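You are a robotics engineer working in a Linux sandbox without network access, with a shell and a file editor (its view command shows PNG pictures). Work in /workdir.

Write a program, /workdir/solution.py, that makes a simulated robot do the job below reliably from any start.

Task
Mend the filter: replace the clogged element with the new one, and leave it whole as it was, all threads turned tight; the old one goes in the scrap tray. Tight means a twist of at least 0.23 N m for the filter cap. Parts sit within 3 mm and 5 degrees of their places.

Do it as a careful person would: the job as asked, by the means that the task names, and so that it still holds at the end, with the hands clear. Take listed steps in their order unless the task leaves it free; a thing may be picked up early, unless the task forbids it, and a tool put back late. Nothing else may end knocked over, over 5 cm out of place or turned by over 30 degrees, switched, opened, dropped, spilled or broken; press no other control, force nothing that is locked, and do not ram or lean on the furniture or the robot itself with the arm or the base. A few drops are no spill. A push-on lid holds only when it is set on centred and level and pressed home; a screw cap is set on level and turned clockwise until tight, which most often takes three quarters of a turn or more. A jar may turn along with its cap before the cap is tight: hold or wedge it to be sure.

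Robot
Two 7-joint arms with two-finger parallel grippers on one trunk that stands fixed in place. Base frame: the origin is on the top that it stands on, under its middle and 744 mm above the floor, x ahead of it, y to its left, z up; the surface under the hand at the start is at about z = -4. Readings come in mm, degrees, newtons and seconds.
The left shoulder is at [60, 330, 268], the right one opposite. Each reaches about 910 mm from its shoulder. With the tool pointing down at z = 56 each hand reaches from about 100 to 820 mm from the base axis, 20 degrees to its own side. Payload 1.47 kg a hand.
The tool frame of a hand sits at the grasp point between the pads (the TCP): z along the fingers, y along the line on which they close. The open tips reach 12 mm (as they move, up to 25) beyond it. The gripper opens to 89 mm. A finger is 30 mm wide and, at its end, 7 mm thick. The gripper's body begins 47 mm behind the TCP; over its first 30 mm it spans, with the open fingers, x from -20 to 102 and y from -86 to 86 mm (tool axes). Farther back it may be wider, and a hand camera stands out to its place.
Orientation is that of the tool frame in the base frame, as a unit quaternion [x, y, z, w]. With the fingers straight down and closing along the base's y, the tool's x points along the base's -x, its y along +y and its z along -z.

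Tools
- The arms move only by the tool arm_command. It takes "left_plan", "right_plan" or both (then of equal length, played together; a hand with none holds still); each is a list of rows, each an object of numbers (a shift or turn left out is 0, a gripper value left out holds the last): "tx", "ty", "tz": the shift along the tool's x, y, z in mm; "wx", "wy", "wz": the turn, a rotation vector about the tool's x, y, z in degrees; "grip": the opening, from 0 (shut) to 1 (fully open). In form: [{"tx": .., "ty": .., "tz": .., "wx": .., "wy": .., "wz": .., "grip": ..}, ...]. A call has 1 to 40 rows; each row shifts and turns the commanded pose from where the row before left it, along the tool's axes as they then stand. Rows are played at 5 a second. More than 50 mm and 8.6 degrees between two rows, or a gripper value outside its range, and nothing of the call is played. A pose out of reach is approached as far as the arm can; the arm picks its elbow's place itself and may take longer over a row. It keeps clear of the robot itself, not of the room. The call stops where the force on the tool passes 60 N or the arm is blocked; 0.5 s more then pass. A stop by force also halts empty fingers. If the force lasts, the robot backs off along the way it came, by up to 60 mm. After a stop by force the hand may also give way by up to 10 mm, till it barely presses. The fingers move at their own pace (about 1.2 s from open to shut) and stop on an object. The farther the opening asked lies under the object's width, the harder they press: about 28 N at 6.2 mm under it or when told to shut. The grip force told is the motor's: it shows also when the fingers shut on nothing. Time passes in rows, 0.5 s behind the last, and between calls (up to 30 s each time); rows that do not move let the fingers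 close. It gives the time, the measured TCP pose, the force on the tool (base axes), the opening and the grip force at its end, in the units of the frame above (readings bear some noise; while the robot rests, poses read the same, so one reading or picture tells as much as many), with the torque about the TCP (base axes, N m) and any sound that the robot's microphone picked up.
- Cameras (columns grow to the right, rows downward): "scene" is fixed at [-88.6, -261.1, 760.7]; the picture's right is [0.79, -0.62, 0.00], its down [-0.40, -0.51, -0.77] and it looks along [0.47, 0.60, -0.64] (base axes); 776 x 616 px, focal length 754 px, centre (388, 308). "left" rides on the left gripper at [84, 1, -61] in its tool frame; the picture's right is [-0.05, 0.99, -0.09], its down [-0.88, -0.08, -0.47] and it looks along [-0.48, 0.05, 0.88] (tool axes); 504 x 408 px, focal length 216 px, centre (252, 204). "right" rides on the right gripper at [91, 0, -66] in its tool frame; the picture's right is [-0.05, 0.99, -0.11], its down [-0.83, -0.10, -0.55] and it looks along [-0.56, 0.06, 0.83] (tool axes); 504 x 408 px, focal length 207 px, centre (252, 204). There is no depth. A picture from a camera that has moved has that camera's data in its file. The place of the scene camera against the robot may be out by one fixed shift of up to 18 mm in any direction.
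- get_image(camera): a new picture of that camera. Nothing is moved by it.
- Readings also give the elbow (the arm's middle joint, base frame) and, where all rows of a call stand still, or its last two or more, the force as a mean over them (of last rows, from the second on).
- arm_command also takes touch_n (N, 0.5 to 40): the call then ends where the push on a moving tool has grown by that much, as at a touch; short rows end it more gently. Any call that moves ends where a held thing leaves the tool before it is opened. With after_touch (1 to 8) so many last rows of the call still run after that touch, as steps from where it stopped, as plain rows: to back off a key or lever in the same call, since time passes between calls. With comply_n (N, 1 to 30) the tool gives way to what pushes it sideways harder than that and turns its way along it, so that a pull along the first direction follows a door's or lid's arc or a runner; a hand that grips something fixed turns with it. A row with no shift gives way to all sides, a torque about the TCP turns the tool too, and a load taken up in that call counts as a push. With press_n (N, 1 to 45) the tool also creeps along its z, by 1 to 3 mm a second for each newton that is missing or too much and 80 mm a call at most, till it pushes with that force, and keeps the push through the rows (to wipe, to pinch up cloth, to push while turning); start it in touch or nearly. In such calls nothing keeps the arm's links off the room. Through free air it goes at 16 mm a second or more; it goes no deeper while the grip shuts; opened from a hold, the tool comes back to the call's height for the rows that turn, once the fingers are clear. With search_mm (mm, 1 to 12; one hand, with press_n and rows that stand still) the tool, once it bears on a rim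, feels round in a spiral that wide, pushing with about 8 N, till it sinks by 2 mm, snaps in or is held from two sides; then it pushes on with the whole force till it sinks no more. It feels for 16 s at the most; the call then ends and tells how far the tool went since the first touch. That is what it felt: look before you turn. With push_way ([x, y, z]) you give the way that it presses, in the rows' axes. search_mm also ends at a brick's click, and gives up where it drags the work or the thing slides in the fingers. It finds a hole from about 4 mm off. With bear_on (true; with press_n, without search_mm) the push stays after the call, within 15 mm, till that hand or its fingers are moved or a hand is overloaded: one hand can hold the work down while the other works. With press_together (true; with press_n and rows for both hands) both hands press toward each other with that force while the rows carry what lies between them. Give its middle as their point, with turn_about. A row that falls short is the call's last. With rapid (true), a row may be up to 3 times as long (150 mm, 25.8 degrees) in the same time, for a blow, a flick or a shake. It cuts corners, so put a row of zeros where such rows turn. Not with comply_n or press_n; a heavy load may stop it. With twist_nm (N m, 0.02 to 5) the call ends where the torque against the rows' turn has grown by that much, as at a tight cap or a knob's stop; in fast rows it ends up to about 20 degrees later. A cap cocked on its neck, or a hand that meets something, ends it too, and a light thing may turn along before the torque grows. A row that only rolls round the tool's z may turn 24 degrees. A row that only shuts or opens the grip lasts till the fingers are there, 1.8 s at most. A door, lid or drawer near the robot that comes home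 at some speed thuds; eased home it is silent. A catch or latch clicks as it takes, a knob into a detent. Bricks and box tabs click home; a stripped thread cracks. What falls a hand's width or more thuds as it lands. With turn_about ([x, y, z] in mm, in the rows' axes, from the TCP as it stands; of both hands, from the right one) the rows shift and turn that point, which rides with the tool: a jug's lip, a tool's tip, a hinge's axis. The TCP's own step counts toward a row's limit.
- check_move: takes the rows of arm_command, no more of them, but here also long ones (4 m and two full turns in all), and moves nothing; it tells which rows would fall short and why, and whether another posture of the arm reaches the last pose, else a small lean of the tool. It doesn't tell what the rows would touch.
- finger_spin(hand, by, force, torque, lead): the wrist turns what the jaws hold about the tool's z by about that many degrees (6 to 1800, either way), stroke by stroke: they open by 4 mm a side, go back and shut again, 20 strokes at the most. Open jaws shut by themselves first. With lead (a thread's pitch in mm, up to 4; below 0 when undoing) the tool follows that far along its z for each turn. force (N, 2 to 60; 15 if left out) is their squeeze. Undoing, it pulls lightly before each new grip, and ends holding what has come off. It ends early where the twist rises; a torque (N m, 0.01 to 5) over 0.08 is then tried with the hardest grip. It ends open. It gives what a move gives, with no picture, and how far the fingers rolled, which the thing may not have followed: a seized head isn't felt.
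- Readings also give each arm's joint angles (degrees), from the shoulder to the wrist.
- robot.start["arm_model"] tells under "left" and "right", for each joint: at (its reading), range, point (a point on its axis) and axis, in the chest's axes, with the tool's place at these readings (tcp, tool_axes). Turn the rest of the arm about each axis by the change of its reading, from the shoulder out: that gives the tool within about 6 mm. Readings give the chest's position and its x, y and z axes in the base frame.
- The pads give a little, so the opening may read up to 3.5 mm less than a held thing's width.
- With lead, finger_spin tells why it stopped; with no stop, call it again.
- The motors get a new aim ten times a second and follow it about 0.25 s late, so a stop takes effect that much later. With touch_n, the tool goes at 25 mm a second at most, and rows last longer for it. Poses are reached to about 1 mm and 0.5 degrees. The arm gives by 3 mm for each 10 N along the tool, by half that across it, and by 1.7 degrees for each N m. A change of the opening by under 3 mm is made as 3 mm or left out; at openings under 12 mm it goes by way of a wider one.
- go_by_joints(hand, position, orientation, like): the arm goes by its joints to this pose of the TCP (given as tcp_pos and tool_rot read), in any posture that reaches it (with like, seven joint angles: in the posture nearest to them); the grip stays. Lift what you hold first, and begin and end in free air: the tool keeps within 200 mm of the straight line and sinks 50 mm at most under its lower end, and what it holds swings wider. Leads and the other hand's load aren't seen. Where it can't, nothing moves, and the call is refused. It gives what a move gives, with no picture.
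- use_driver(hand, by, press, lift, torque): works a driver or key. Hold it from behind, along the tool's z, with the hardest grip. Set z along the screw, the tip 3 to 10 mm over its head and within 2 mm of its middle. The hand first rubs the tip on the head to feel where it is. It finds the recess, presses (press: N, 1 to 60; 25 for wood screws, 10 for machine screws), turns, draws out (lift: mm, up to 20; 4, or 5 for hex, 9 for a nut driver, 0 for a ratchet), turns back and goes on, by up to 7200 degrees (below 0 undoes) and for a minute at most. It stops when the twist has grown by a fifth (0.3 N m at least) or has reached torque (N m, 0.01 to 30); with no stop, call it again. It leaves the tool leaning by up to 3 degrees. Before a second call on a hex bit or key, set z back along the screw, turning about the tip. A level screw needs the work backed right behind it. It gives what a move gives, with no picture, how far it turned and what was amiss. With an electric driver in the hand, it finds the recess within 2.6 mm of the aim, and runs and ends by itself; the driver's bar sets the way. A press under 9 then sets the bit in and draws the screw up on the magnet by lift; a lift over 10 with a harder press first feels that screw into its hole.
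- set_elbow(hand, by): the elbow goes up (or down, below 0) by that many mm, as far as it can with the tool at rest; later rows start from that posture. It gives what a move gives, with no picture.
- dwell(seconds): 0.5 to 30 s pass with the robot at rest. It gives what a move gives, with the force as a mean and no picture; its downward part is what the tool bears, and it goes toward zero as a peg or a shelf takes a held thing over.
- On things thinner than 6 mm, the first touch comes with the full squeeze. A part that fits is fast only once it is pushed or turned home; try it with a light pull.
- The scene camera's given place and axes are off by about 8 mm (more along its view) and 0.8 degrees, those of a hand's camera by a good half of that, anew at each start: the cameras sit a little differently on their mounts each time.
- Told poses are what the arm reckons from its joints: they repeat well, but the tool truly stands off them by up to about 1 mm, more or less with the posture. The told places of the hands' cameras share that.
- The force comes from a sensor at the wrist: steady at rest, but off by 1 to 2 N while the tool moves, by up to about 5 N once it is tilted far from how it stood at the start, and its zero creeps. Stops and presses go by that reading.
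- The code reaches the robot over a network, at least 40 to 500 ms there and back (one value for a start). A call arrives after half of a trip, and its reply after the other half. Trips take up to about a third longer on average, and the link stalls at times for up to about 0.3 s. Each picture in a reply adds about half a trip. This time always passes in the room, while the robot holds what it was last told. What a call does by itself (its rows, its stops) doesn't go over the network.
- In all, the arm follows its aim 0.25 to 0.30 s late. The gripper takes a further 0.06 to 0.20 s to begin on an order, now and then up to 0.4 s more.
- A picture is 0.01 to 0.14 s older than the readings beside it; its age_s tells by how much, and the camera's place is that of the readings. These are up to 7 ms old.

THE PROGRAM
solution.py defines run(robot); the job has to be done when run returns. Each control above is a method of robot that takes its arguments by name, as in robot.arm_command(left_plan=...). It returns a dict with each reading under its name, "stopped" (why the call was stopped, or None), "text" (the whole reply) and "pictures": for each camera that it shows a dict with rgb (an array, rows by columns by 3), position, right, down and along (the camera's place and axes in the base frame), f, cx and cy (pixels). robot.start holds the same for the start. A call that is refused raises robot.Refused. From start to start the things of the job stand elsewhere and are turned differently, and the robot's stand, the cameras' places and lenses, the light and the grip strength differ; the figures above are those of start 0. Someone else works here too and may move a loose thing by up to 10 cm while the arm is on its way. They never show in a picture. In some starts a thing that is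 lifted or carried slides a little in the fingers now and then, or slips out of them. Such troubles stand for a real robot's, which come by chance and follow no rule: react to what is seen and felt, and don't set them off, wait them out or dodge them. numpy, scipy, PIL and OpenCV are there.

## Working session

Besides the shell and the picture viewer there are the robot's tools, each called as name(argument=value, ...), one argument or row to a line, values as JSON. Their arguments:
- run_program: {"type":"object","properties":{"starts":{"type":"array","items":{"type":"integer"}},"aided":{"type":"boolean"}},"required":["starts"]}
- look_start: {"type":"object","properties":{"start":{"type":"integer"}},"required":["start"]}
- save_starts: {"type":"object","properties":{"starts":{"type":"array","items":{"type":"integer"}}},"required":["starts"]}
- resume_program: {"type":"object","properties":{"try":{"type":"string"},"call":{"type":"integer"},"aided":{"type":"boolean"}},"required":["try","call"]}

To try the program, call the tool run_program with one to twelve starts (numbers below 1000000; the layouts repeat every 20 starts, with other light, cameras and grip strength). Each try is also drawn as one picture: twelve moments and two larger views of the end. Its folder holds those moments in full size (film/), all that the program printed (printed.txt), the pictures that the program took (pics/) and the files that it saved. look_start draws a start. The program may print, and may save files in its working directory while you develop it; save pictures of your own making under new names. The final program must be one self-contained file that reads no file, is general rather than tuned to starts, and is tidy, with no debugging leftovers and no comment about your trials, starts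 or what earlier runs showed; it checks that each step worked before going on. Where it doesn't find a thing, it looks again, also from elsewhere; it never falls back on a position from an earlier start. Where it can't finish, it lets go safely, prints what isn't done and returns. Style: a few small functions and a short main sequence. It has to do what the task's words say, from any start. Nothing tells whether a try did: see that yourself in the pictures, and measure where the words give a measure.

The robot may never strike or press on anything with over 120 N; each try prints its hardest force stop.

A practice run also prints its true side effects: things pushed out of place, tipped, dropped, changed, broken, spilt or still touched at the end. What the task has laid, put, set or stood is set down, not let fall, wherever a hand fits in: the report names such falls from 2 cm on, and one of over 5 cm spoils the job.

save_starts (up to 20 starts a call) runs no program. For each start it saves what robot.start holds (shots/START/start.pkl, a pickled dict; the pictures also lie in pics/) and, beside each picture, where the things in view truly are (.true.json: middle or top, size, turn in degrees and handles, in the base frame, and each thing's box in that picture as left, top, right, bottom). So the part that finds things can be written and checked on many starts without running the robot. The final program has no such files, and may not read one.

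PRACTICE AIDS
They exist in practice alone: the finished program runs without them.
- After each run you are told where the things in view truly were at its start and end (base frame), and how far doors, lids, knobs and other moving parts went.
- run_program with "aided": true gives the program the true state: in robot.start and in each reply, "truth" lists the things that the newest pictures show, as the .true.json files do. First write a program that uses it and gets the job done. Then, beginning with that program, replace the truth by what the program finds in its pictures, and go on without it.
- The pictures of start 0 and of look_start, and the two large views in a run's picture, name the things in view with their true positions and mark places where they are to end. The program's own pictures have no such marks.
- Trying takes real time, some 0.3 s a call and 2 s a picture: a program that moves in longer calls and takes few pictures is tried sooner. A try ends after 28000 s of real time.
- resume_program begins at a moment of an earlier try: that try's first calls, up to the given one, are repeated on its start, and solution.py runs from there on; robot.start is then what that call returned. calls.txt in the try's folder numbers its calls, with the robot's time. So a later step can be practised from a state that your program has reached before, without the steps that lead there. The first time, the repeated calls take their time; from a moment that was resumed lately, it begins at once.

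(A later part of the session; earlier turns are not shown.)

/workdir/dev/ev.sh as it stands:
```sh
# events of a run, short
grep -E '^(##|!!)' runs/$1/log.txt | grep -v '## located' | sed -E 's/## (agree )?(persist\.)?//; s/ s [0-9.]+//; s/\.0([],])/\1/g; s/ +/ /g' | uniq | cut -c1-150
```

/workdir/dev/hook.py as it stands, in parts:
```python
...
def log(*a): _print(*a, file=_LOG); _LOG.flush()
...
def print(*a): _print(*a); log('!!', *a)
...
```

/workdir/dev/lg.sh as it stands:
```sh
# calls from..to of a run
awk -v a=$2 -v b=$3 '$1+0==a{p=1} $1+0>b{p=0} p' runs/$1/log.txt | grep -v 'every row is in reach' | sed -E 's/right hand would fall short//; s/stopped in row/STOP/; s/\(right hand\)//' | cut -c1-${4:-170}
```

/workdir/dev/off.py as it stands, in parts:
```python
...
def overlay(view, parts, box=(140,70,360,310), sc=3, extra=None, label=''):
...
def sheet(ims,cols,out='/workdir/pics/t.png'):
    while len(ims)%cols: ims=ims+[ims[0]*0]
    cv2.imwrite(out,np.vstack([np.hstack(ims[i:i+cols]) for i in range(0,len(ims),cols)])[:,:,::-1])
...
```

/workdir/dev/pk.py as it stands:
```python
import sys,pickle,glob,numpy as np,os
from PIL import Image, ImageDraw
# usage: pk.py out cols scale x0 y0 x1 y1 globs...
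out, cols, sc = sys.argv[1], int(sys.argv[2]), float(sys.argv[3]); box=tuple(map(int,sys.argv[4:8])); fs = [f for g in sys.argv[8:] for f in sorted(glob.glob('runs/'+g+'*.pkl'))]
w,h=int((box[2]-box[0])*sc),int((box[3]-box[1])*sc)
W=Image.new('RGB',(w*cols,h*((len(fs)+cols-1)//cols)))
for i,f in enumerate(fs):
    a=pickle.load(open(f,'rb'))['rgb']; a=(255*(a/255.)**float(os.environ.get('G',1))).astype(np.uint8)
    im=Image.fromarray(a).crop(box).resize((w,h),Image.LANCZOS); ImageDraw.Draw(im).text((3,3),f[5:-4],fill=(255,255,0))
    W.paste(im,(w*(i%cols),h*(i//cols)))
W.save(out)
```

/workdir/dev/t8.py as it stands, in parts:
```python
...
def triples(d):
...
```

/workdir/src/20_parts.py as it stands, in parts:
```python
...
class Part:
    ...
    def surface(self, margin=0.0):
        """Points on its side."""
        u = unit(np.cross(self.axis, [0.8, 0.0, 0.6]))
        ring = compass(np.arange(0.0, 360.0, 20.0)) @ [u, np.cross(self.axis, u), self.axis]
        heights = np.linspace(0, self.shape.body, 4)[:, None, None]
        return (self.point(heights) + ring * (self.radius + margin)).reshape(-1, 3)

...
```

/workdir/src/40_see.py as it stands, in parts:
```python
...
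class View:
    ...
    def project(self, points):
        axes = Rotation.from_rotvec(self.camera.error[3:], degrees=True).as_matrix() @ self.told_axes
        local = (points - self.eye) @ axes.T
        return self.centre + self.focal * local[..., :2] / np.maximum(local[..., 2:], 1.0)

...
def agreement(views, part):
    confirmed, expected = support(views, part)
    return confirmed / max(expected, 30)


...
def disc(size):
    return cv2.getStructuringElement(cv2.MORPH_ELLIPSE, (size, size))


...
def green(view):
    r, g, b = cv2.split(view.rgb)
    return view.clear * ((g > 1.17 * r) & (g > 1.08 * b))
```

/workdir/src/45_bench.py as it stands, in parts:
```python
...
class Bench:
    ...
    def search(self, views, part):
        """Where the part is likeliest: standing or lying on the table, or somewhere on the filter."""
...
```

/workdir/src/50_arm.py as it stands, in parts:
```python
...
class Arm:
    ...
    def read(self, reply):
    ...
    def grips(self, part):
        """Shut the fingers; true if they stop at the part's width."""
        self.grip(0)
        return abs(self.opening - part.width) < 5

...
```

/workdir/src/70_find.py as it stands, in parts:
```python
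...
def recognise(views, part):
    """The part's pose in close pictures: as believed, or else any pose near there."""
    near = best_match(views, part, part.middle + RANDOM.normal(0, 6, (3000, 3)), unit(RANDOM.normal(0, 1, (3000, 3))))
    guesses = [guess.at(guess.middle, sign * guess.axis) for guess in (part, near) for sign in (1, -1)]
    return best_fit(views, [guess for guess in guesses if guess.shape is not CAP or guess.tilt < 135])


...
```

```bash
cd /workdir && find runs/018_start19 -name '[0-9][0-9][0-9][0-9]_*.pkl' -delete; find runs/018_start19 -name '[5-9][0-9][0-9]_*.pkl' -delete; rm -rf runs/018_start19/pics; grep PIC runs/018_start19/log.txt | awk '$1>208 && $1<300' | tr '\n' ' '; G=0.7 python dev/pk.py pics/t.png 3 1 0 0 504 408 '018_start19/21[0-9]_' '018_start19/22[0-9]_' '018_start19/23[0-3]_'
```

```text
214 scrap.locate.inspect PIC 217 scrap.locate.inspect PIC 220 scrap.locate.inspect PIC 223 scrap.locate.inspect PIC 226 scrap.locate.inspect PIC 229 scrap.locate.inspect PIC 234 scrap.locate.survey PIC 236 scrap.locate.survey PIC 238 scrap.locate.survey PIC 240 scrap.locate.survey PIC 243 scrap.locate.inspect PIC 246 scrap.locate.inspect PIC 249 scrap.locate.inspect PIC 254 scrap.locate.inspect PIC 257 scrap.locate.inspect PIC 260 scrap.locate.inspect PIC 265 scrap.locate.survey PIC 267 scrap.locate.survey PIC 269 scrap.locate.survey PIC 271 scrap.locate.survey PIC 274 scrap.locate.inspect PIC 277 scrap.locate.inspect PIC 280 scrap.locate.inspect PIC 285 scrap.locate.inspect PIC 288 scrap.locate.inspect PIC 291 scrap.locate.inspect PIC 296 scrap.locate.survey PIC 298 scrap.locate.survey PIC 
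```

View /workdir/pics/t.png

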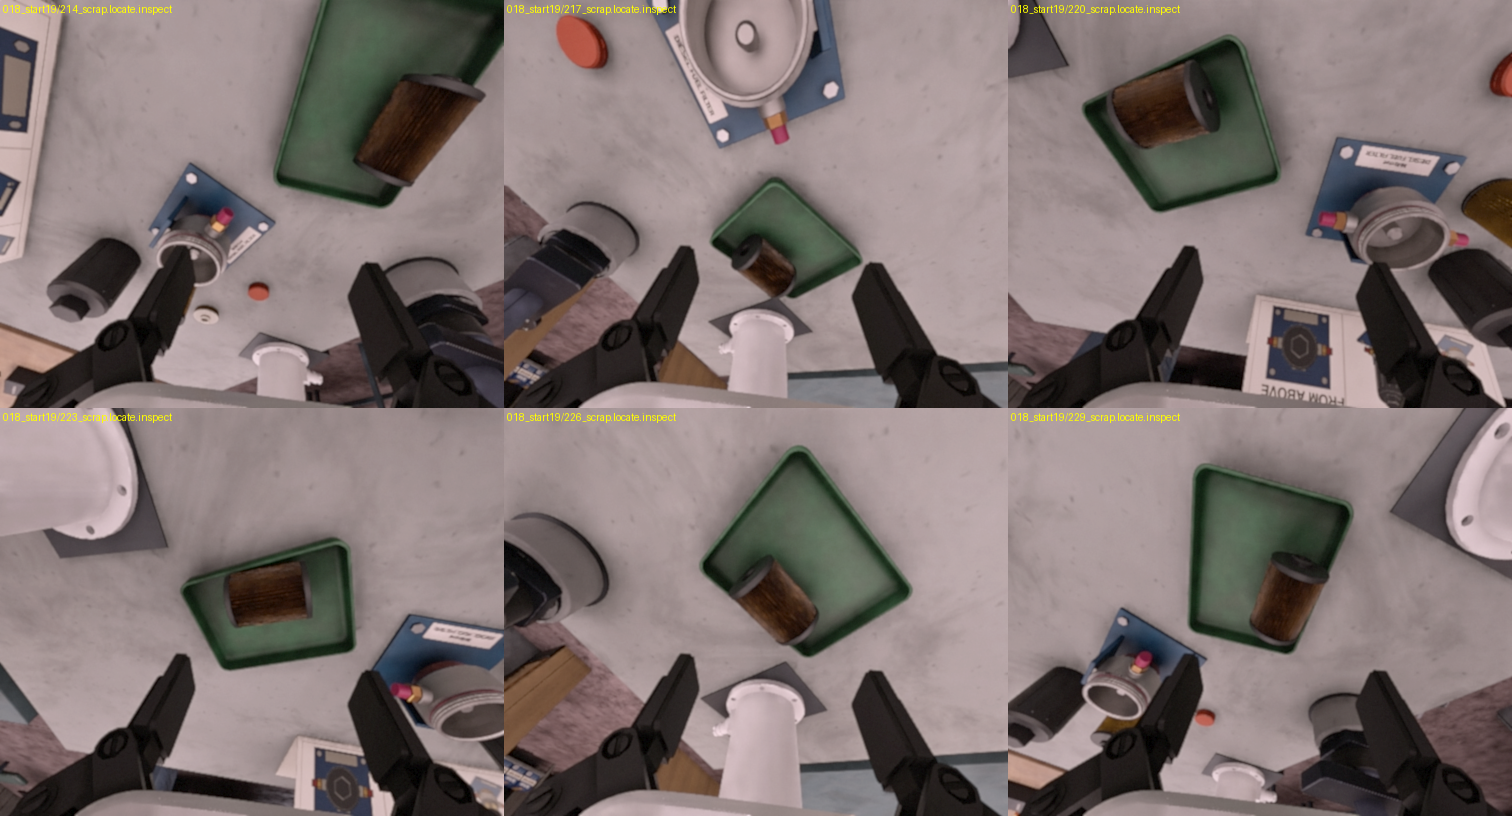

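```bash
cd /workdir && cat > dev/t10.py <<'EOF'
import sys; A=sys.argv; __name__='x'
exec(open('/workdir/dev/t8.py').read())
ims=[]
for n,b,part,o,views in triples('/workdir/runs/'+A[1]):
    if n<int(A[2]): continue
    print(n,o)
    f=recognise(views,part); print(f.middle,f.axis,f.tilt,agreement(views,f))
    for v in views: ims.append(overlay(v,[f],(140,90,360,290),2))
    for v in views:
        c=np.clip((v.colours[part.shape.colour]+1)/4*255,0,255).astype(np.uint8)[90:290,140:360]
        ims.append(np.dstack([cv2.resize(c,None,fx=2,fy=2)]*3))
    break
sheet(ims,3)
EOF
python dev/t10.py 018_start19 223
```

```text
223 {'name': 'clogged element', 'centre': [189.0, -165.0, 28.0], 'size': [55.0, 55.0, 78.0], 'yaw': 6.0, 'tilt': 90, 'foot_top_z': [-7.0, 64.0]}
[ 188.76 -164.03    2.93] [ 0.93  0.15 -0.34] 110.17419780551162 0.29649432292028177
```

View /workdir/pics/t.png

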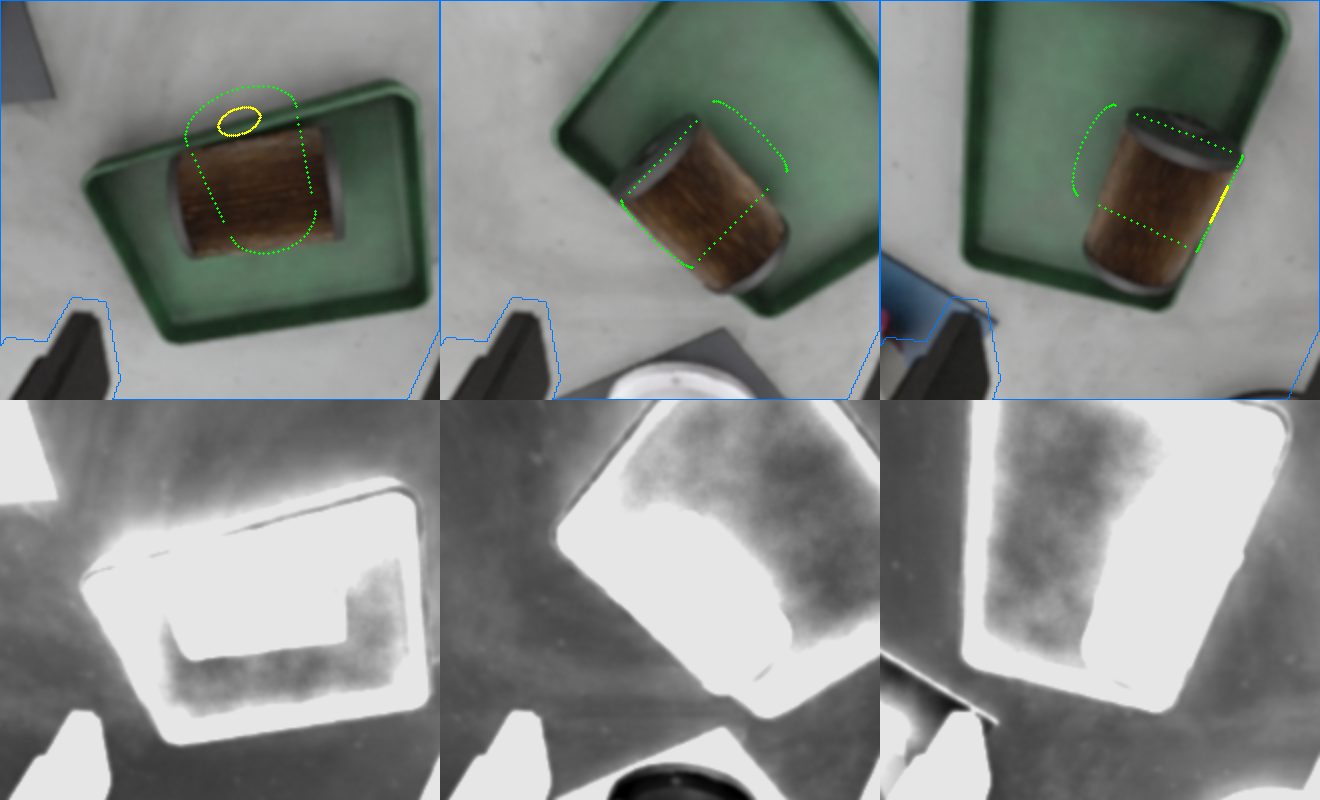

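```bash
cd /workdir && for s in 10 16 18 2; do find runs/018_start$s -name '[0-9][0-9][0-9][0-9]_*.pkl' -delete; rm -rf runs/018_start$s/pics; done; sed -i 's/^            ps=\[load(byn\[n\]) for n in pend\]/            if any(n not in byn for n in pend): return\n            ps=[load(byn[n]) for n in pend]/' dev/t8.py; cat > dev/t11.py <<'EOF'
import sys; A=sys.argv; __name__='x'
exec(open('/workdir/dev/t8.py').read())
for d in sorted(glob.glob('/workdir/runs/01[578]_*')):
    R={}; T=[]
    for n,b,part,o,views in triples(d):
        if n>480: break
        if part.shape.colour!='dark' or o['tilt']>5: continue
        for v in views:
            m=np.zeros(v.clear.shape,np.uint8); cv2.fillConvexPoly(m,cv2.convexHull(v.project(part.surface()).round().astype(np.int32)),1); m=(cv2.erode(m,disc(7))*v.clear)>0
            r,g,bb=cv2.split(v.rgb); q=np.maximum(g,bb)/r
            if m.sum()>500 and agreement([v],part)>.3: R.setdefault(part.name,[]).append(q[m])
            t=cv2.erode(cv2.morphologyEx(green(v).astype(np.uint8),cv2.MORPH_CLOSE,disc(7)),disc(9))>0
            T.append(q[t&(g<.3)])
    print(d[-11:],'tab',v.camera.table,*[(k[:3],np.percentile(np.hstack(x),[50,97]).round(2).tolist()) for k,x in R.items()],'tray',np.percentile(np.hstack(T),[5,50]))
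EOF
python dev/t11.py
```

```text
015_start12 tab [111. 117. 121.] ('cap', [1.03, 1.12]) ('clo', [1.01, 1.07]) ('new', [1.01, 1.07]) tray [1.55 2.18]
/015_start2 tab [132. 127. 115.] ('cap', [1.0, 1.06]) ('clo', [1.01, 1.06]) ('new', [1.02, 1.08]) tray [1.36 1.82]
/017_start1 tab [114. 104.  95.] ('cap', [0.96, 1.03]) ('clo', [0.98, 1.04]) ('new', [0.99, 1.04]) tray [1.71 2.51]
017_start11 tab [132. 142. 115.] ('cap', [0.95, 1.01]) ('clo', [0.93, 0.99]) ('new', [0.93, 0.99]) tray [1.4  1.91]
017_start13 tab [124. 128. 120.] ('cap', [0.99, 1.05]) ('clo', [1.0, 1.05]) ('new', [0.99, 1.05]) tray [1.43 1.81]
017_start15 tab [108. 100.  92.] ('cap', [1.01, 1.05]) ('clo', [1.01, 1.07]) ('new', [1.01, 1.06]) tray [1.86 2.39]
017_start17 tab [146. 137. 131.] ('cap', [1.01, 1.07]) ('clo', [1.01, 1.08]) ('new', [1.01, 1.08]) tray [1.58 2.02]
/017_start3 tab [154. 144. 153.] ('cap', [1.0, 1.05]) ('clo', [1.0, 1.04]) ('new', [1.0, 1.04]) tray [1.45 1.91]
/017_start4 tab [111. 122. 107.] ('cap', [0.93, 1.0]) ('clo', [0.98, 1.03]) ('new', [0.98, 1.01]) tray [1.54 2.03]
/017_start5 tab [132. 123. 117.] ('cap', [1.01, 1.1]) ('clo', [1.0, 1.08]) ('new', [1.0, 1.07]) tray [1.59 2.56]
/017_start7 tab [134. 129. 111.] ('cap', [1.02, 1.06]) ('clo', [1.02, 1.06]) ('new', [1.02, 1.06]) tray [1.42 1.96]
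/017_start9 tab [93. 97. 86.] ('cap', [0.98, 1.01]) ('clo', [0.98, 1.02]) ('new', [0.97, 1.01]) tray [1.55 2.08]
/018_start0 tab [117. 110. 101.] ('cap', [0.99, 1.05]) ('clo', [1.0, 1.09]) ('new', [0.99, 1.06]) tray [1.6  2.05]
/018_start1 tab [113. 104.  94.] ('cap', [0.95, 1.03]) ('clo', [0.98, 1.04]) ('new', [0.98, 1.04]) tray [1.71 2.49]
018_start10 tab [132. 120. 110.] ('cap', [0.98, 1.03]) ('clo', [1.0, 1.04]) ('new', [1.0, 1.04]) tray [1.51 1.95]
018_start14 tab [98. 97. 83.] ('cap', [0.98, 1.09]) ('clo', [1.02, 1.1]) ('new', [1.02, 1.09]) tray [1.44 1.87]
018_start16 tab [131. 121. 110.] ('cap', [0.98, 1.03]) ('clo', [0.97, 1.03]) ('new', [0.97, 1.02]) tray [1.75 2.54]
018_start18 tab [134. 123. 110.] ('cap', [0.98, 1.04]) ('clo', [1.0, 1.05]) ('new', [1.0, 1.04]) tray [1.62 2.13]
018_start19 tab [154. 133. 134.] ('cap', [0.97, 1.01]) ('clo', [0.98, 1.0]) tray [1.41 1.84]
/018_start2 tab [129. 124. 112.] ('cap', [1.0, 1.08]) tray [1.5  1.99]
/018_start6 tab [103.  96.  79.] ('cap', [1.01, 1.07]) ('clo', [1.01, 1.09]) ('new', [1.01, 1.11]) tray [1.76 2.49]
/018_start8 tab [114. 119.  97.] ('cap', [0.97, 1.03]) ('clo', [0.99, 1.03]) ('new', [0.98, 1.03]) tray [1.3  1.68]
```

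```bash
cd /workdir && for s in 0 1 10; do echo == $s; grep -B3 -m3 "fell short" runs/018_start$s/log.txt | grep -v 'every row' | cut -c1-200; done; echo; grep -B4 -m4 "met something" runs/018_start16/log.txt | cut -c1-170 | grep -v close_on.rise
```

```text
== 0
354 locate.inspect.approach t 578.8 [252.1, 262.9, 269.8] F [-0.1, -0.6, -0.3] Tz 0.01 w 88.8 0.1 j [81, 32, -14, 68, 7, 81, -148]  
355 locate.inspect.approach t 582.5 [251.2, 263.5, 269.8] F [0.2, -0.7, -0.2] Tz 0.01 w 88.8 0.0 j [55, 34, 27, 67, -15, 83, -58]  {'right hand out of reach, approached as far as the arm can': 'row 11
!! Trying again: the arm fell short
== 1
213 take_off.set_aside.approach t 463.1 [79.4, 150.5, 165.1] F [-0.1, -0.1, -0.1] Tz 0.0 w 46.2 26.4 j [95, 6, -8, 120, 1, 54, 59]  
!! INJECT lay:str:90
214 take_off.set_aside.check_hold t 465.9 [80.0, 150.2, 165.7] F [-0.1, -0.1, -0.2] Tz 0.0 w 46.2 26.7 j [91, 6, -3, 121, 0, 53, 7]  {'right hand out of reach, approached as far as the arm can': 'row 
!! Trying again: the arm fell short
--
341 install.pick.approach t 704.2 [130.1, 148.5, 273.5] F [0.1, -0.2, 0.5] Tz 0.0 w 88.4 0.1 j [66, 1, 16, 108, 0, 71, -126]  
342 install.pick.approach t 708.2 [100.0, 150.2, 273.1] F [-0.1, 0.0, 0.4] Tz -0.01 w 88.4 0.0 j [67, 1, 19, 108, 0, 71, -13]  {'right hand out of reach, approached as far as the arm can': 'row 15 (ro
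!! Trying again: the arm fell short
== 10
826 push_home.push_home.rise t 1661.0 [275.3, 25.3, 178.3] F [-5.6, -12.2, 21.6] Tz -0.02 w 35.3 27.5 j [30, -8, 28, 134, 5, 53, -3]  
827 install.release.grip t 1662.9 [275.3, 25.2, 178.2] F [0.6, -0.6, -0.2] Tz -0.01 w 49.7 0.1 j [30, -8, 28, 134, 5, 53, -3]  
828 install.release t 1664.9 [275.2, 26.0, 207.5] F [0.3, -0.3, -0.1] Tz -0.01 w 49.7 0.1 j [30, -11, 27, 131, 6, 58, -4]  
!! Trying again: the arm fell short
--
883 push_home.push_home.rise t 1796.0 [275.5, 25.9, 179.3] F [-6.3, -14.5, 20.7] Tz -0.01 w 35.3 28.0 j [30, -8, 28, 133, 5, 53, -4]  
884 install.release.grip t 1797.8 [275.5, 25.8, 179.3] F [0.2, -0.7, 0.0] Tz 0.0 w 49.7 0.1 j [30, -8, 28, 133, 5, 53, -4]  
885 install.release t 1799.9 [274.3, 27.4, 209.2] F [0.5, -0.8, -0.2] Tz -0.01 w 49.7 0.0 j [31, -11, 27, 131, 6, 58, -6]  
!! Trying again: the arm fell short
--
1346 push_home.push_home.rise t 2826.6 [274.3, 24.2, 177.9] F [-3.4, -8.7, 23.5] Tz 0.0 w 35.3 28.0 j [50, -8, 9, 134, 1, 53, -1]  
1347 install.release.grip t 2828.5 [274.3, 24.1, 177.8] F [0.3, -0.6, -0.3] Tz 0.01 w 49.7 0.1 j [50, -8, 9, 134, 1, 53, -1]  
1348 install.release t 2830.5 [272.7, 23.0, 205.0] F [0.4, -0.6, -0.2] Tz 0.0 w 49.7 0.0 j [49, -10, 9, 131, 2, 58, -2]  
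!! Trying again: the arm fell short

418 pick.close_on.grip t 725.0 [274.3, -13.0, 128.3] F [-0.1, -0.2, -0.1] Tz -0.02 w 64.0 0.0 j [85, -9, -29, 144, -6, 45, -26]  
419 install.pick.close_on t 729.6 [276.2, -12.9, 38.9] F [0.4, 0.4, 1.2] Tz -0.03 w 64.0 0.1 j [84, 6, -27, 147, 7, 27, -35]  
420 install.pick.close_on t 730.8 [276.1, -13.4, 38.8] F [0.0, -0.7, 1.6] Tz 0.0 w 64.0 0.9 j [84, 6, -27, 147, 7, 27, -35] stopped in row 2 (right hand): the force on th
!! Trying again: the hand met something on its way to the strainer
--
457 pick.close_on.grip t 783.8 [275.4, -19.0, 132.4] F [0.3, -0.2, 0.2] Tz -0.01 w 64.0 0.1 j [25, -1, 35, 134, -11, 59, 146]  
458 install.pick.close_on t 788.6 [275.4, -16.1, 41.2] F [0.4, 0.2, 0.3] Tz -0.01 w 64.0 0.0 j [27, 13, 33, 136, -24, 46, 158]  
459 install.pick.close_on t 789.9 [275.8, -15.6, 40.8] F [0.4, -0.7, 1.9] Tz -0.01 w 64.0 0.0 j [27, 13, 33, 136, -24, 46, 157] stopped in row 3 (right hand): the force o
!! Trying again: the hand met something on its way to the strainer
--
495 pick.close_on.grip t 840.0 [274.3, -12.9, 135.0] F [0.2, -0.1, 0.2] Tz 0.0 w 64.0 0.2 j [69, -21, -11, 166, 31, 6, -44]  
496 install.pick.close_on t 844.8 [273.1, -17.0, 40.6] F [0.1, -0.1, -0.2] Tz -0.01 w 64.0 0.1 j [159, -23, -102, 166, 32, -24, -53]  
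497 install.pick.close_on t 846.9 [275.0, -14.2, 26.8] F [0.3, 0.5, 0.8] Tz -0.01 w 64.0 0.0 j [167, -27, -110, 165, 32, -28, -55] stopped in row 7 (right hand): the forc
!! Trying again: the hand met something on its way to the strainer
--
537 pick.close_on.grip t 911.9 [274.1, -11.1, 182.8] F [0.2, 0.0, 0.4] Tz 0.01 w 64.0 0.1 j [40, -22, 8, 152, 36, 41, 101]  
538 install.pick.close_on t 918.6 [274.7, -15.3, 41.5] F [0.4, 0.5, 2.2] Tz 0.02 w 64.0 0.1 j [46, 3, 8, 153, 71, 19, 67]  
539 install.pick.close_on t 919.9 [274.4, -15.9, 40.6] F [-0.1, -0.6, 1.7] Tz 0.04 w 64.0 0.7 j [46, 3, 8, 153, 71, 19, 67] stopped in row 2 (right hand): the force on th
!! Trying again: the hand met something on its way to the strainer
```

```bash
cd /workdir && cat > dev/t12.py <<'EOF'
import glob,re,numpy as np,sys
np.set_printoptions(precision=2,suppress=True,linewidth=200)
rows=[];W={}
for d in sorted(glob.glob('/workdir/runs/'+sys.argv[1]+'*')):
    L=open(d+'/log.txt').read()
    f=[float(x) for x in re.findall(r'## feel (\S+)',L)]; s=float(re.search(r'## stock cap.* s (\S+)',L)[1]); s2=(f[1]-f[0])/160.4
    z=[]
    for k in('retainer','strainer','clogged element'):
        m=re.search(r'locate '+k+r' foot \[(.*?)\]',L); z.append(float(m[1].split()[2])-f[0] if m else np.nan)
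    w=[float(x) for x in re.findall(r'close_on.grips.grip .* w (\S+)',L)]
    def near(a): v=[x-a*s for x in w if abs(x-a*s)<3]; return (round(min(v),1),round(max(v),1)) if v else None
    print(d[-11:],'%.3f %.3f'%(s,s2),'end',round(f[-1]-f[1],1),np.array(z)-s*np.array([126,114,42]),np.array(z)-(s+s2)/2*np.array([126,114,42]),near(54),near(47.5),near(36.7))
EOF
python dev/t12.py '01[578]_'
```

```text
015_start12 0.946 0.950 end -0.2 [0.04 0.2  0.34] [-0.18 -0.    0.26] (0.0, 0.0) (0.4, 0.4) (-1.2, -0.6)
/015_start2 1.048 1.069 end -2.5 [0.4  0.4  0.53] [-0.93 -0.81  0.09] (-1.4, -0.2) (0.1, 0.1) (-0.4, -0.4)
/017_start1 0.976 0.981 end 0.0 [0.52 0.41 0.55] [0.19 0.1  0.44] (-0.5, -0.2) (-0.5, 0.2) (-1.0, 2.7)
017_start11 0.987 1.001 end -0.9 [0.76 0.54 1.11] [-0.14 -0.27  0.81] (-0.4, 0.3) (0.6, 0.6) (-0.6, 2.0)
017_start13 1.004 1.022 end -1.1 [1.29 1.1  2.04] [0.16 0.09 1.67] (0.2, 0.6) (0.7, 0.7) (-0.8, -0.4)
017_start15 0.929 0.946 end -1.6 [0.66 0.59 0.74] [-0.44 -0.4   0.38] (-0.2, 0.1) (0.4, 0.4) (-1.8, -0.4)
017_start17 1.019 1.022 end 0.1 [0.52 0.53 0.92] [0.3  0.34 0.85] (-0.6, 0.2) (0.4, 0.4) (-1.0, -0.6)
/017_start3 1.057 1.087 end -3.0 [1.32 1.43 1.89] [-0.55 -0.26  1.26] (-0.3, 0.0) (0.1, 0.1) (-0.7, 2.3)
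/017_start4 0.925 0.928 end 0.3 [0.29 0.3  0.53] [0.08 0.11 0.46] (-0.1, -0.1) (0.5, 0.5) (-0.8, 2.9)
/017_start5 0.960 0.966 end -0.1 [0.67 0.67 0.85] [0.31 0.34 0.73] (-1.4, -0.1) (-0.8, -0.8) (-0.8, 2.4)
/017_start7 1.046 1.057 end -0.2 [0.7  1.06 1.45] [0.03 0.44 1.22] (-1.7, 0.3) (0.7, 0.7) (-0.4, -0.4)
/017_start9 1.007 1.011 end -0.2 [0.28 0.29 0.68] [0.01 0.05 0.59] (-0.7, -0.4) (-0.1, 0.2) (-1.0, 2.9)
/018_start0 0.934 0.956 end -1.9 [1.02 1.15 0.71] [-0.39 -0.12  0.24] (-0.4, 0.4) (0.8, 0.8) (-1.1, 2.5)
/018_start1 0.976 0.980 end 0.2 [0.14 0.49 0.19] [-0.11  0.26  0.1 ] (-0.5, -0.2) (-0.2, -0.2) (-0.7, 2.3)
018_start10 1.014 1.024 end 0.0 [1.11 0.89 0.89] [0.5  0.34 0.69] (-0.9, -0.6) (-0.3, 0.4) (-1.9, 2.7)
018_start14 1.051 1.056 end 0.2 [0.45 0.36 0.47] [0.13 0.06 0.36] (-0.6, 0.2) (-0.7, 0.4) (-0.5, -0.5)
018_start16 0.917 0.952 end 0.0 [0.81 1.53 2.67] [-1.4  -0.46  1.93] (-2.7, 0.9) (0.1, 0.1) (-0.9, 2.6)
018_start18 0.914 0.936 end 0.0 [1.42 1.34 1.16] [0.04 0.1  0.7 ] (-1.5, 0.3) (0.5, 0.5) (-1.5, 2.9)
018_start19 1.006 1.021 end 0.0 [2.02 1.88 1.85] [1.07 1.01 1.53] (-0.1, -0.1) (0.1, 0.1) (-0.5, 3.0)
/018_start2 1.048 1.067 end 0.0 [nan nan nan] [nan nan nan] None None None
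/018_start6 1.009 1.021 end 0.2 [1.22 1.18 0.93] [0.49 0.52 0.69] (-1.3, -0.1) (0.9, 0.9) (-1.0, -0.2)
/018_start8 1.000 1.024 end -1.6 [1.46 1.6  1.46] [-0.03  0.25  0.96] (-0.1, 0.2) (0.4, 0.4) (-0.3, -0.3)
```

```bash
cd /workdir && bash dev/ev.sh 018_start0 | sed -n 6,20p;  bash dev/lg.sh 018_start0 335 356 230 | grep -v PIC; echo; bash dev/ev.sh 018_start1 | sed -n 9,45p
```

```text
take_off.locate cap foot [290.52 160.1 57.39] tilt 0.4 A 0.76 | true ([290, 160], [57, 149], 0)
!! INJECT lay:cap
!! Trying again: the cap slipped out
take_off.locate cap foot [105.56 202.57 23.62] tilt 102.2 A 0.14 | true ([71, 170], [-16, 81], 90)
take_off.locate cap foot [ 25.19 178.31 31.83] tilt 92.1 A 0.70 | true ([71, 170], [-16, 81], 90)
set_aside.check_hold.check_hold cap foot [137.41 103.17 153.35] tilt 87.6 A 0.86 | true ([162, 64], [104, 205], 88)
set_aside.check_hold.check_hold cap foot [138.23 104.69 152.55] tilt 90.0 A 0.25 | true ([162, 64], [104, 205], 88)
!! Trying again: the cap slid in the fingers
lower -0.4 [ 0.94 0.94 -0.4 ]
take_off.locate cap foot [559.15 -48.65 31.52] tilt 89.6 A 0.76 | true ([567, -94], [-19, 83], 90)
lower 0.37 [ 1.19 -0.51 0.37]
take_off.locate cap foot [ 621.75 -211.09 -3.34] tilt 0.2 A 0.86 | true ([622, -211], [-4, 89], 0)
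take_off.locate retainer foot [290.92 159.78 114.64] tilt 1.6 A 0.97 | true ([290, 160], [115, 127], 0)
lower -0.99 [ 1.03 0.51 -0.99]
take_off.locate retainer foot [121.26 149.66 -3.81] tilt 2.8 A 0.96 | true ([121, 150], [-4, 8], 0)
335 locate.inspect.approach t 554.7 [251.8, 260.5, 268.6] F [0.2, -0.7, -0.5] Tz 0.01 w 88.8 0.0 j [65, 31, 11, 68, -6, 81, -82]  
336 locate.inspect.approach t 557.8 [252.5, 260.9, 268.9] F [0.0, -0.7, -0.3] Tz 0.0 w 88.8 0.0 j [74, 31, -3, 68, 2, 81, -5]  
339 locate.inspect.approach t 561.9 [202.4, 271.2, 146.0] F [0.0, -0.9, -0.3] Tz 0.01 w 88.8 0.0 j [92, 35, -20, 85, 13, 63, 113]  
## agree install.locate new element foot [202.79 274.06  -3.45] tilt 0.2 s 0.934 A 0.89 | true ([202.0, 274.0], [-4.0, 68.0], 0)
## located new element foot [202.66 273.92  -4.06] tilt 0.0 s 0.934 | true ([202.0, 274.0], [-4.0, 68.0], 0)
342 locate.inspect.approach t 565.0 [347.3, -11.3, 147.3] F [0.1, -0.8, -0.4] Tz 0.01 w 88.8 0.0 j [85, -2, -37, 133, -2, 48, 121]  
345 locate.inspect.approach t 569.4 [347.3, -10.8, 146.9] F [0.0, -0.7, -0.4] Tz 0.01 w 88.8 0.0 j [81, -2, -33, 133, -2, 49, 1]  
348 locate.inspect.approach t 573.5 [380.2, 24.7, 148.7] F [0.1, -0.8, -0.5] Tz 0.01 w 88.8 0.0 j [71, 8, -24, 122, 4, 51, -123]  
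## agree scrap.locate clogged element foot [380.29  25.41   0.85] tilt 0.1 s 0.934 A 0.78 | true ([380.0, 25.0], [0.0, 72.0], 0)
## located clogged element foot [380.28  25.35   0.85] tilt 0.0 s 0.934 | true ([380.0, 25.0], [0.0, 72.0], 0)
351 locate.inspect.approach t 576.6 [251.2, 263.1, 144.7] F [0.2, -0.7, -0.2] Tz 0.01 w 88.8 0.1 j [81, 34, -12, 84, 8, 62, -149]  
354 locate.inspect.approach t 578.8 [252.1, 262.9, 269.8] F [-0.1, -0.6, -0.3] Tz 0.01 w 88.8 0.1 j [81, 32, -14, 68, 7, 81, -148]  
355 locate.inspect.approach t 582.5 [251.2, 263.5, 269.8] F [0.2, -0.7, -0.2] Tz 0.01 w 88.8 0.0 j [55, 34, 27, 67, -15, 83, -58]  {'right hand out of reach, approached as far as the arm can': 'row 11 (row 11: the arm would meet t
!! Trying again: the arm fell short
356 regain.grip t 583.4 [251.2, 263.5, 269.6] F [0.2, -0.7, -0.3] Tz 0.01 w 88.8 0.0 j [55, 34, 27, 67, -15, 83, -58]  

take_off.locate retainer foot [245.02 56.39 122.76] tilt 2.0 A 0.97 | true ([245, 57], [123, 136], 0)
!! INJECT lay:ret:90
!! Trying again: the retainer slipped out
take_off.locate retainer foot [ 99.79 128.59 -3.84] tilt 2.2 A 0.05 | true ([-20, 133], [-1, 12], 180)
take_off.locate retainer foot [-20.19 133.05 12.17] tilt 177.6 A 0.95 | true ([-20, 133], [-1, 12], 180)
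lower 7.89 [ 0.74 -0.26 7.89]
take_off.locate retainer foot [-54.11 183.86 -0.58] tilt 1.6 A 0.98 | true ([-54, 184], [-1, 12], 0)
take_off.locate strainer foot [245.09 56.41 111.39] tilt 0.2 A 0.92 | true ([245, 57], [111, 128], 0)
!! INJECT lay:str:90
!! Trying again: the arm fell short
lower -0.69 [ 0.22 0.61 -0.69]
take_off.locate strainer foot [ 80.52 150.78 -0.55] tilt 0.5 A 0.93 | true ([81, 151], [-1, 16], 0)
scrap.locate clogged element foot [244.76 56.14 40.82] tilt 0.3 A 0.81 | true ([245, 57], [40, 116], 0)
lower -0.33 [ 0.55 0.49 -0.33]
scrap.locate clogged element foot [ 260.91 -144.8 3.83] tilt 0.1 A 0.86 | true ([261, -145], [3, 79], 0)
install.locate new element foot [219.7 248.87 -0.12] tilt 0.1 A 0.96 | true ([220, 249], [-1, 75], 0)
lower 0.33 [0.36 0.12 0.33]
install.locate new element foot [245.25 56.31 41.14] tilt 0.2 A 0.90 | true ([246, 57], [40, 116], 0)
install.locate strainer foot [ 80.42 150.69 -0.18] tilt 0.5 A 0.93 | true ([81, 151], [-1, 16], 0)
!! Trying again: the arm fell short
install.locate strainer foot [ 80.35 150.81 -0.56] tilt 0.4 A 0.94 | true ([81, 151], [-1, 16], 0)
install.locate new element foot [245.41 56.67 41.21] tilt 0.0 A 0.91 | true ([246, 57], [40, 116], 0)
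install.locate strainer foot [ 80.39 150.77 -0.46] tilt 0.1 A 0.93 | true ([81, 151], [-1, 16], 0)
lower 0.59 [-0.35 0.61 0.59]
install.locate strainer foot [245.14 56.5 111.1 ] tilt 0.4 A 0.91 | true ([245, 57], [111, 128], 0)
install.locate retainer foot [-53.83 184.03 -1.07] tilt 1.7 A 0.97 | true ([-54, 184], [-1, 12], 0)
!! Trying again: the retainer isn't between the fingers
install.locate retainer foot [-80.28 170.65 -3.92] tilt 77.9 A 0.10 | true ([-82, 123], [-1, 12], 0)
install.locate retainer foot [-82.24 123.2 -0.53] tilt 0.6 A 0.98 | true ([-82, 123], [-1, 12], 0)
install.locate strainer foot [245.3 56.48 110.98] tilt 0.4 A 0.91 | true ([245, 57], [111, 128], 0)
install.locate retainer foot [-82.24 123.19 -0.3 ] tilt 1.1 A 0.97 | true ([-82, 123], [-1, 12], 0)
lower 0.48 [0.78 0.87 0.48]
install.locate retainer foot [245.75 57.52 122.92] tilt 1.6 A 0.96 | true ([246, 58], [123, 136], 0)
install.locate cap foot [359.46 189.82 0.18] tilt 0.2 A 0.91 | true ([359, 190], [-1, 96], 0)
lower 0.34 [-0.02 0.36 0.34]
install.locate cap foot [245.24 56.74 69.45] tilt 0.2 A 0.85 | true ([245, 57], [69, 165], 0)
feel 157.04
```

```bash
cd /workdir && python - <<'EOF'
import glob,cv2,numpy as np,re
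ims=[]
for d in sorted(glob.glob('runs/018_*'))+['runs/017_start11','runs/017_start3']:
    fs=sorted(glob.glob(d+'/map*.png'),key=lambda f:int(re.search(r'map(\d+)',f)[1])); im=cv2.imread(fs[min(3,len(fs)-1)])
    im=cv2.resize(im,None,fx=1.5,fy=1.5,interpolation=0)
    L=open(d+'/log.txt').read()
    for k,c in(('cap',(0,0,255)),('retainer',(0,255,0)),('strainer',(0,255,255))):
        m=re.findall(r'located '+k+r' foot \[(.*?)\]',L)
        if len(m)>1:
            x,y,_=map(float,m[1].split()); cv2.circle(im,(int((x+100)/5*1.5),int((y+650)/5*1.5)),5,c,-1)
    cv2.putText(im,d[5:],(3,14),0,.5,(255,255,0),1); ims.append(im)
cv2.imwrite('pics/t.png',np.vstack([np.hstack(ims[i:i+4]) for i in range(0,12,4)]))
EOF
grep -h -E "set_aside.approach|carry_to.approach" runs/018_start{0,1,6,8,14}/log.txt | awk '{print $2, $7}' | tr -d ']' | awk '{printf "%s ", int($2)}'
```

```text
0 255 254 0 174 173 0 173 0 223 222 0 173 171 0 151 150 0 178 179 0 179 179 0 141 152 0 172 172 0 264 262 0 271 271 0 177 176 0 270 271 0 165 165 0 0 0 0 0 0 0 0 0 0 0 0 0 0 0 0 165 0 145 0 185 184 0 184 185 0 153 160 0 159 178 0 270 271 0 272 273 0 186 183 0 274 273 0 184 186 0 184 183 0 328 328 0 186 184 0 178 0 185 185 0 273 273 0 273 273 0 177 176 0 164 163 0 185 184 0 184 185 0 145 166 0 155 177 0 272 272 0 287 286 0 186 186 0 174 174 0 187 187 0 186 187 0 155 0 178 177 0 176 183 0 288 287 
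```

View /workdir/pics/t.png

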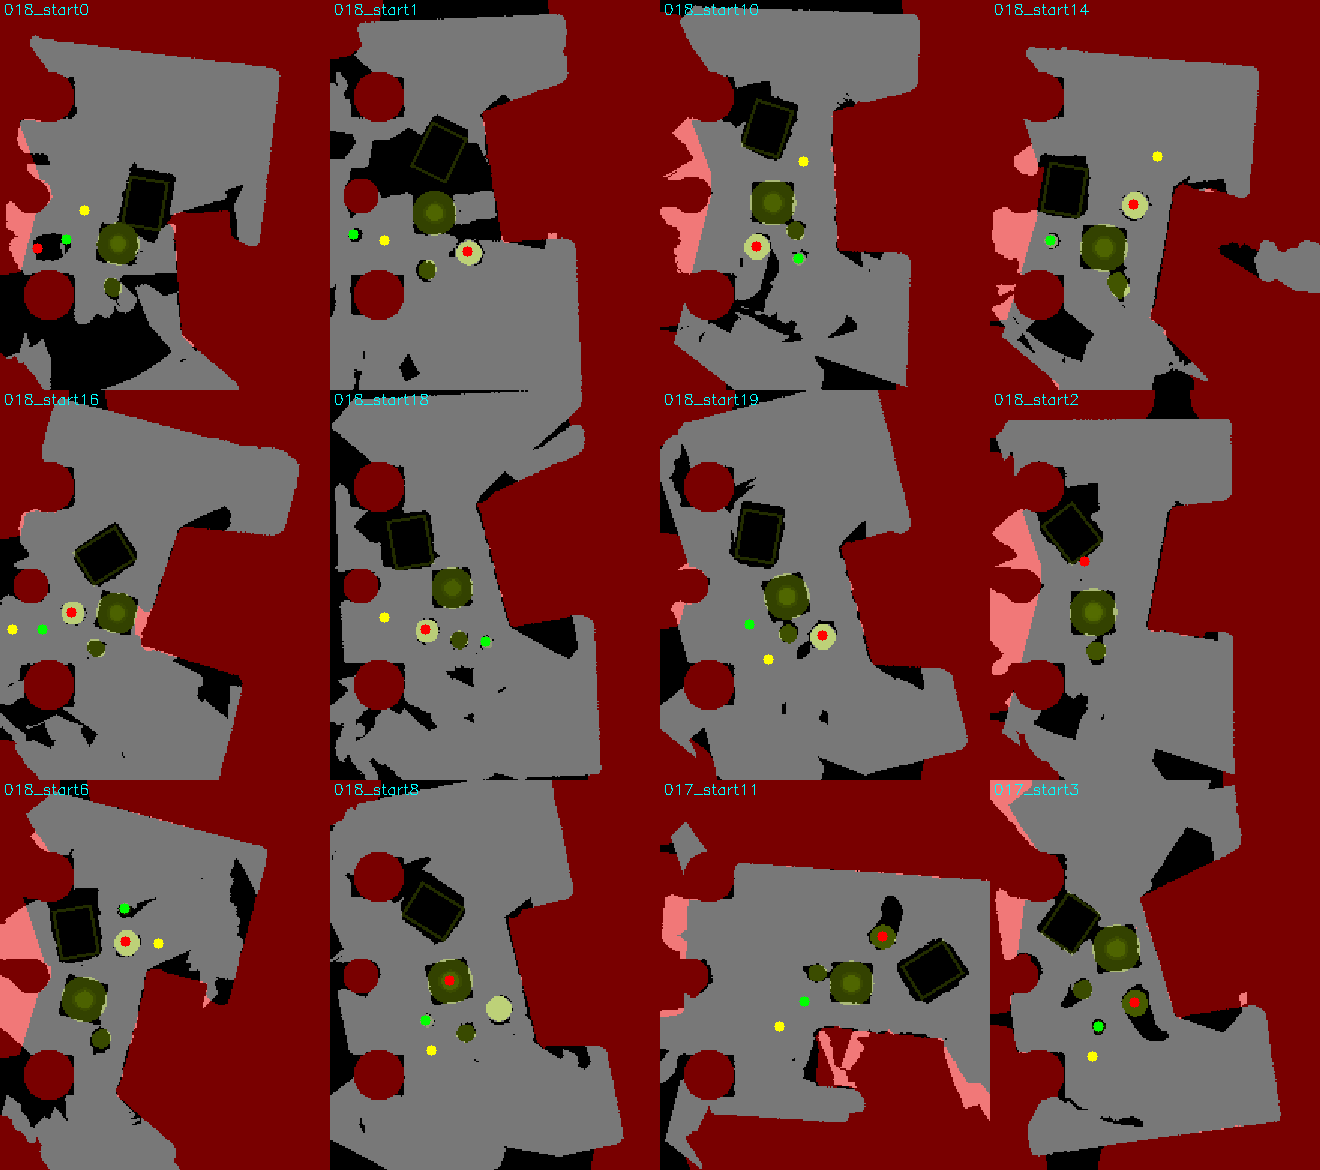

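```bash
cd /workdir && cp -r src bak/src2 && python - <<'EOF'
exec(open('dev/ed.py').read())
print(open('dev/ed.py').read())
EOF
grep -E "close_on.grips.grip" runs/018_start16/log.txt | tail -3 | cut -c1-140; grep -E "close_on.grips.grip" runs/01[578]*/log.txt | sed -E 's/.* w ([0-9.]+) .*/\1/' | sort -n | awk '$1<46{printf "%s ",$1}' | tr ' ' '\n' | uniq | tail -25 | tr '\n' ' '
```

```text
def sub(f,a,b):
    s=open('src/'+f).read(); assert s.count(a)>=1,(f,a); open('src/'+f,'w').write(s.replace(a,b))
def between(f,a,b,new):
    s=open('src/'+f).read(); i=s.index(a); j=s.index(b,i) if b else len(s); open('src/'+f,'w').write(s[:i]+new+s[j:])

366 close_on.grips.grip t 643.0 [-59.6, 146.2, 21.3] F [0.4, 0.1, 0.4] Tz -0.01 w 43.7 27.5 j [92, 24, 12, 124, -10, 33, 37]  
777 close_on.grips.grip t 1311.0 [281.2, -16.1, 25.7] F [0.8, -0.8, 5.6] Tz -0.01 w 46.8 28.0 j [70, 26, -37, 132, 63, 69, -159]  
871 close_on.grips.grip t 1490.6 [403.1, -250.0, 21.9] F [-0.9, 0.8, 4.9] Tz 0.0 w 47.7 28.2 j [14, 4, -1, 153, 0, 22, 90]  
38.0 38.1 38.2 38.5 38.8 38.9 39.2 39.4 39.5 39.9 40.4 40.8 40.9 41.1 41.9 42.0 42.2 43.7 43.9 44.4 44.5 44.8 45.2 45.3 45.9 
```

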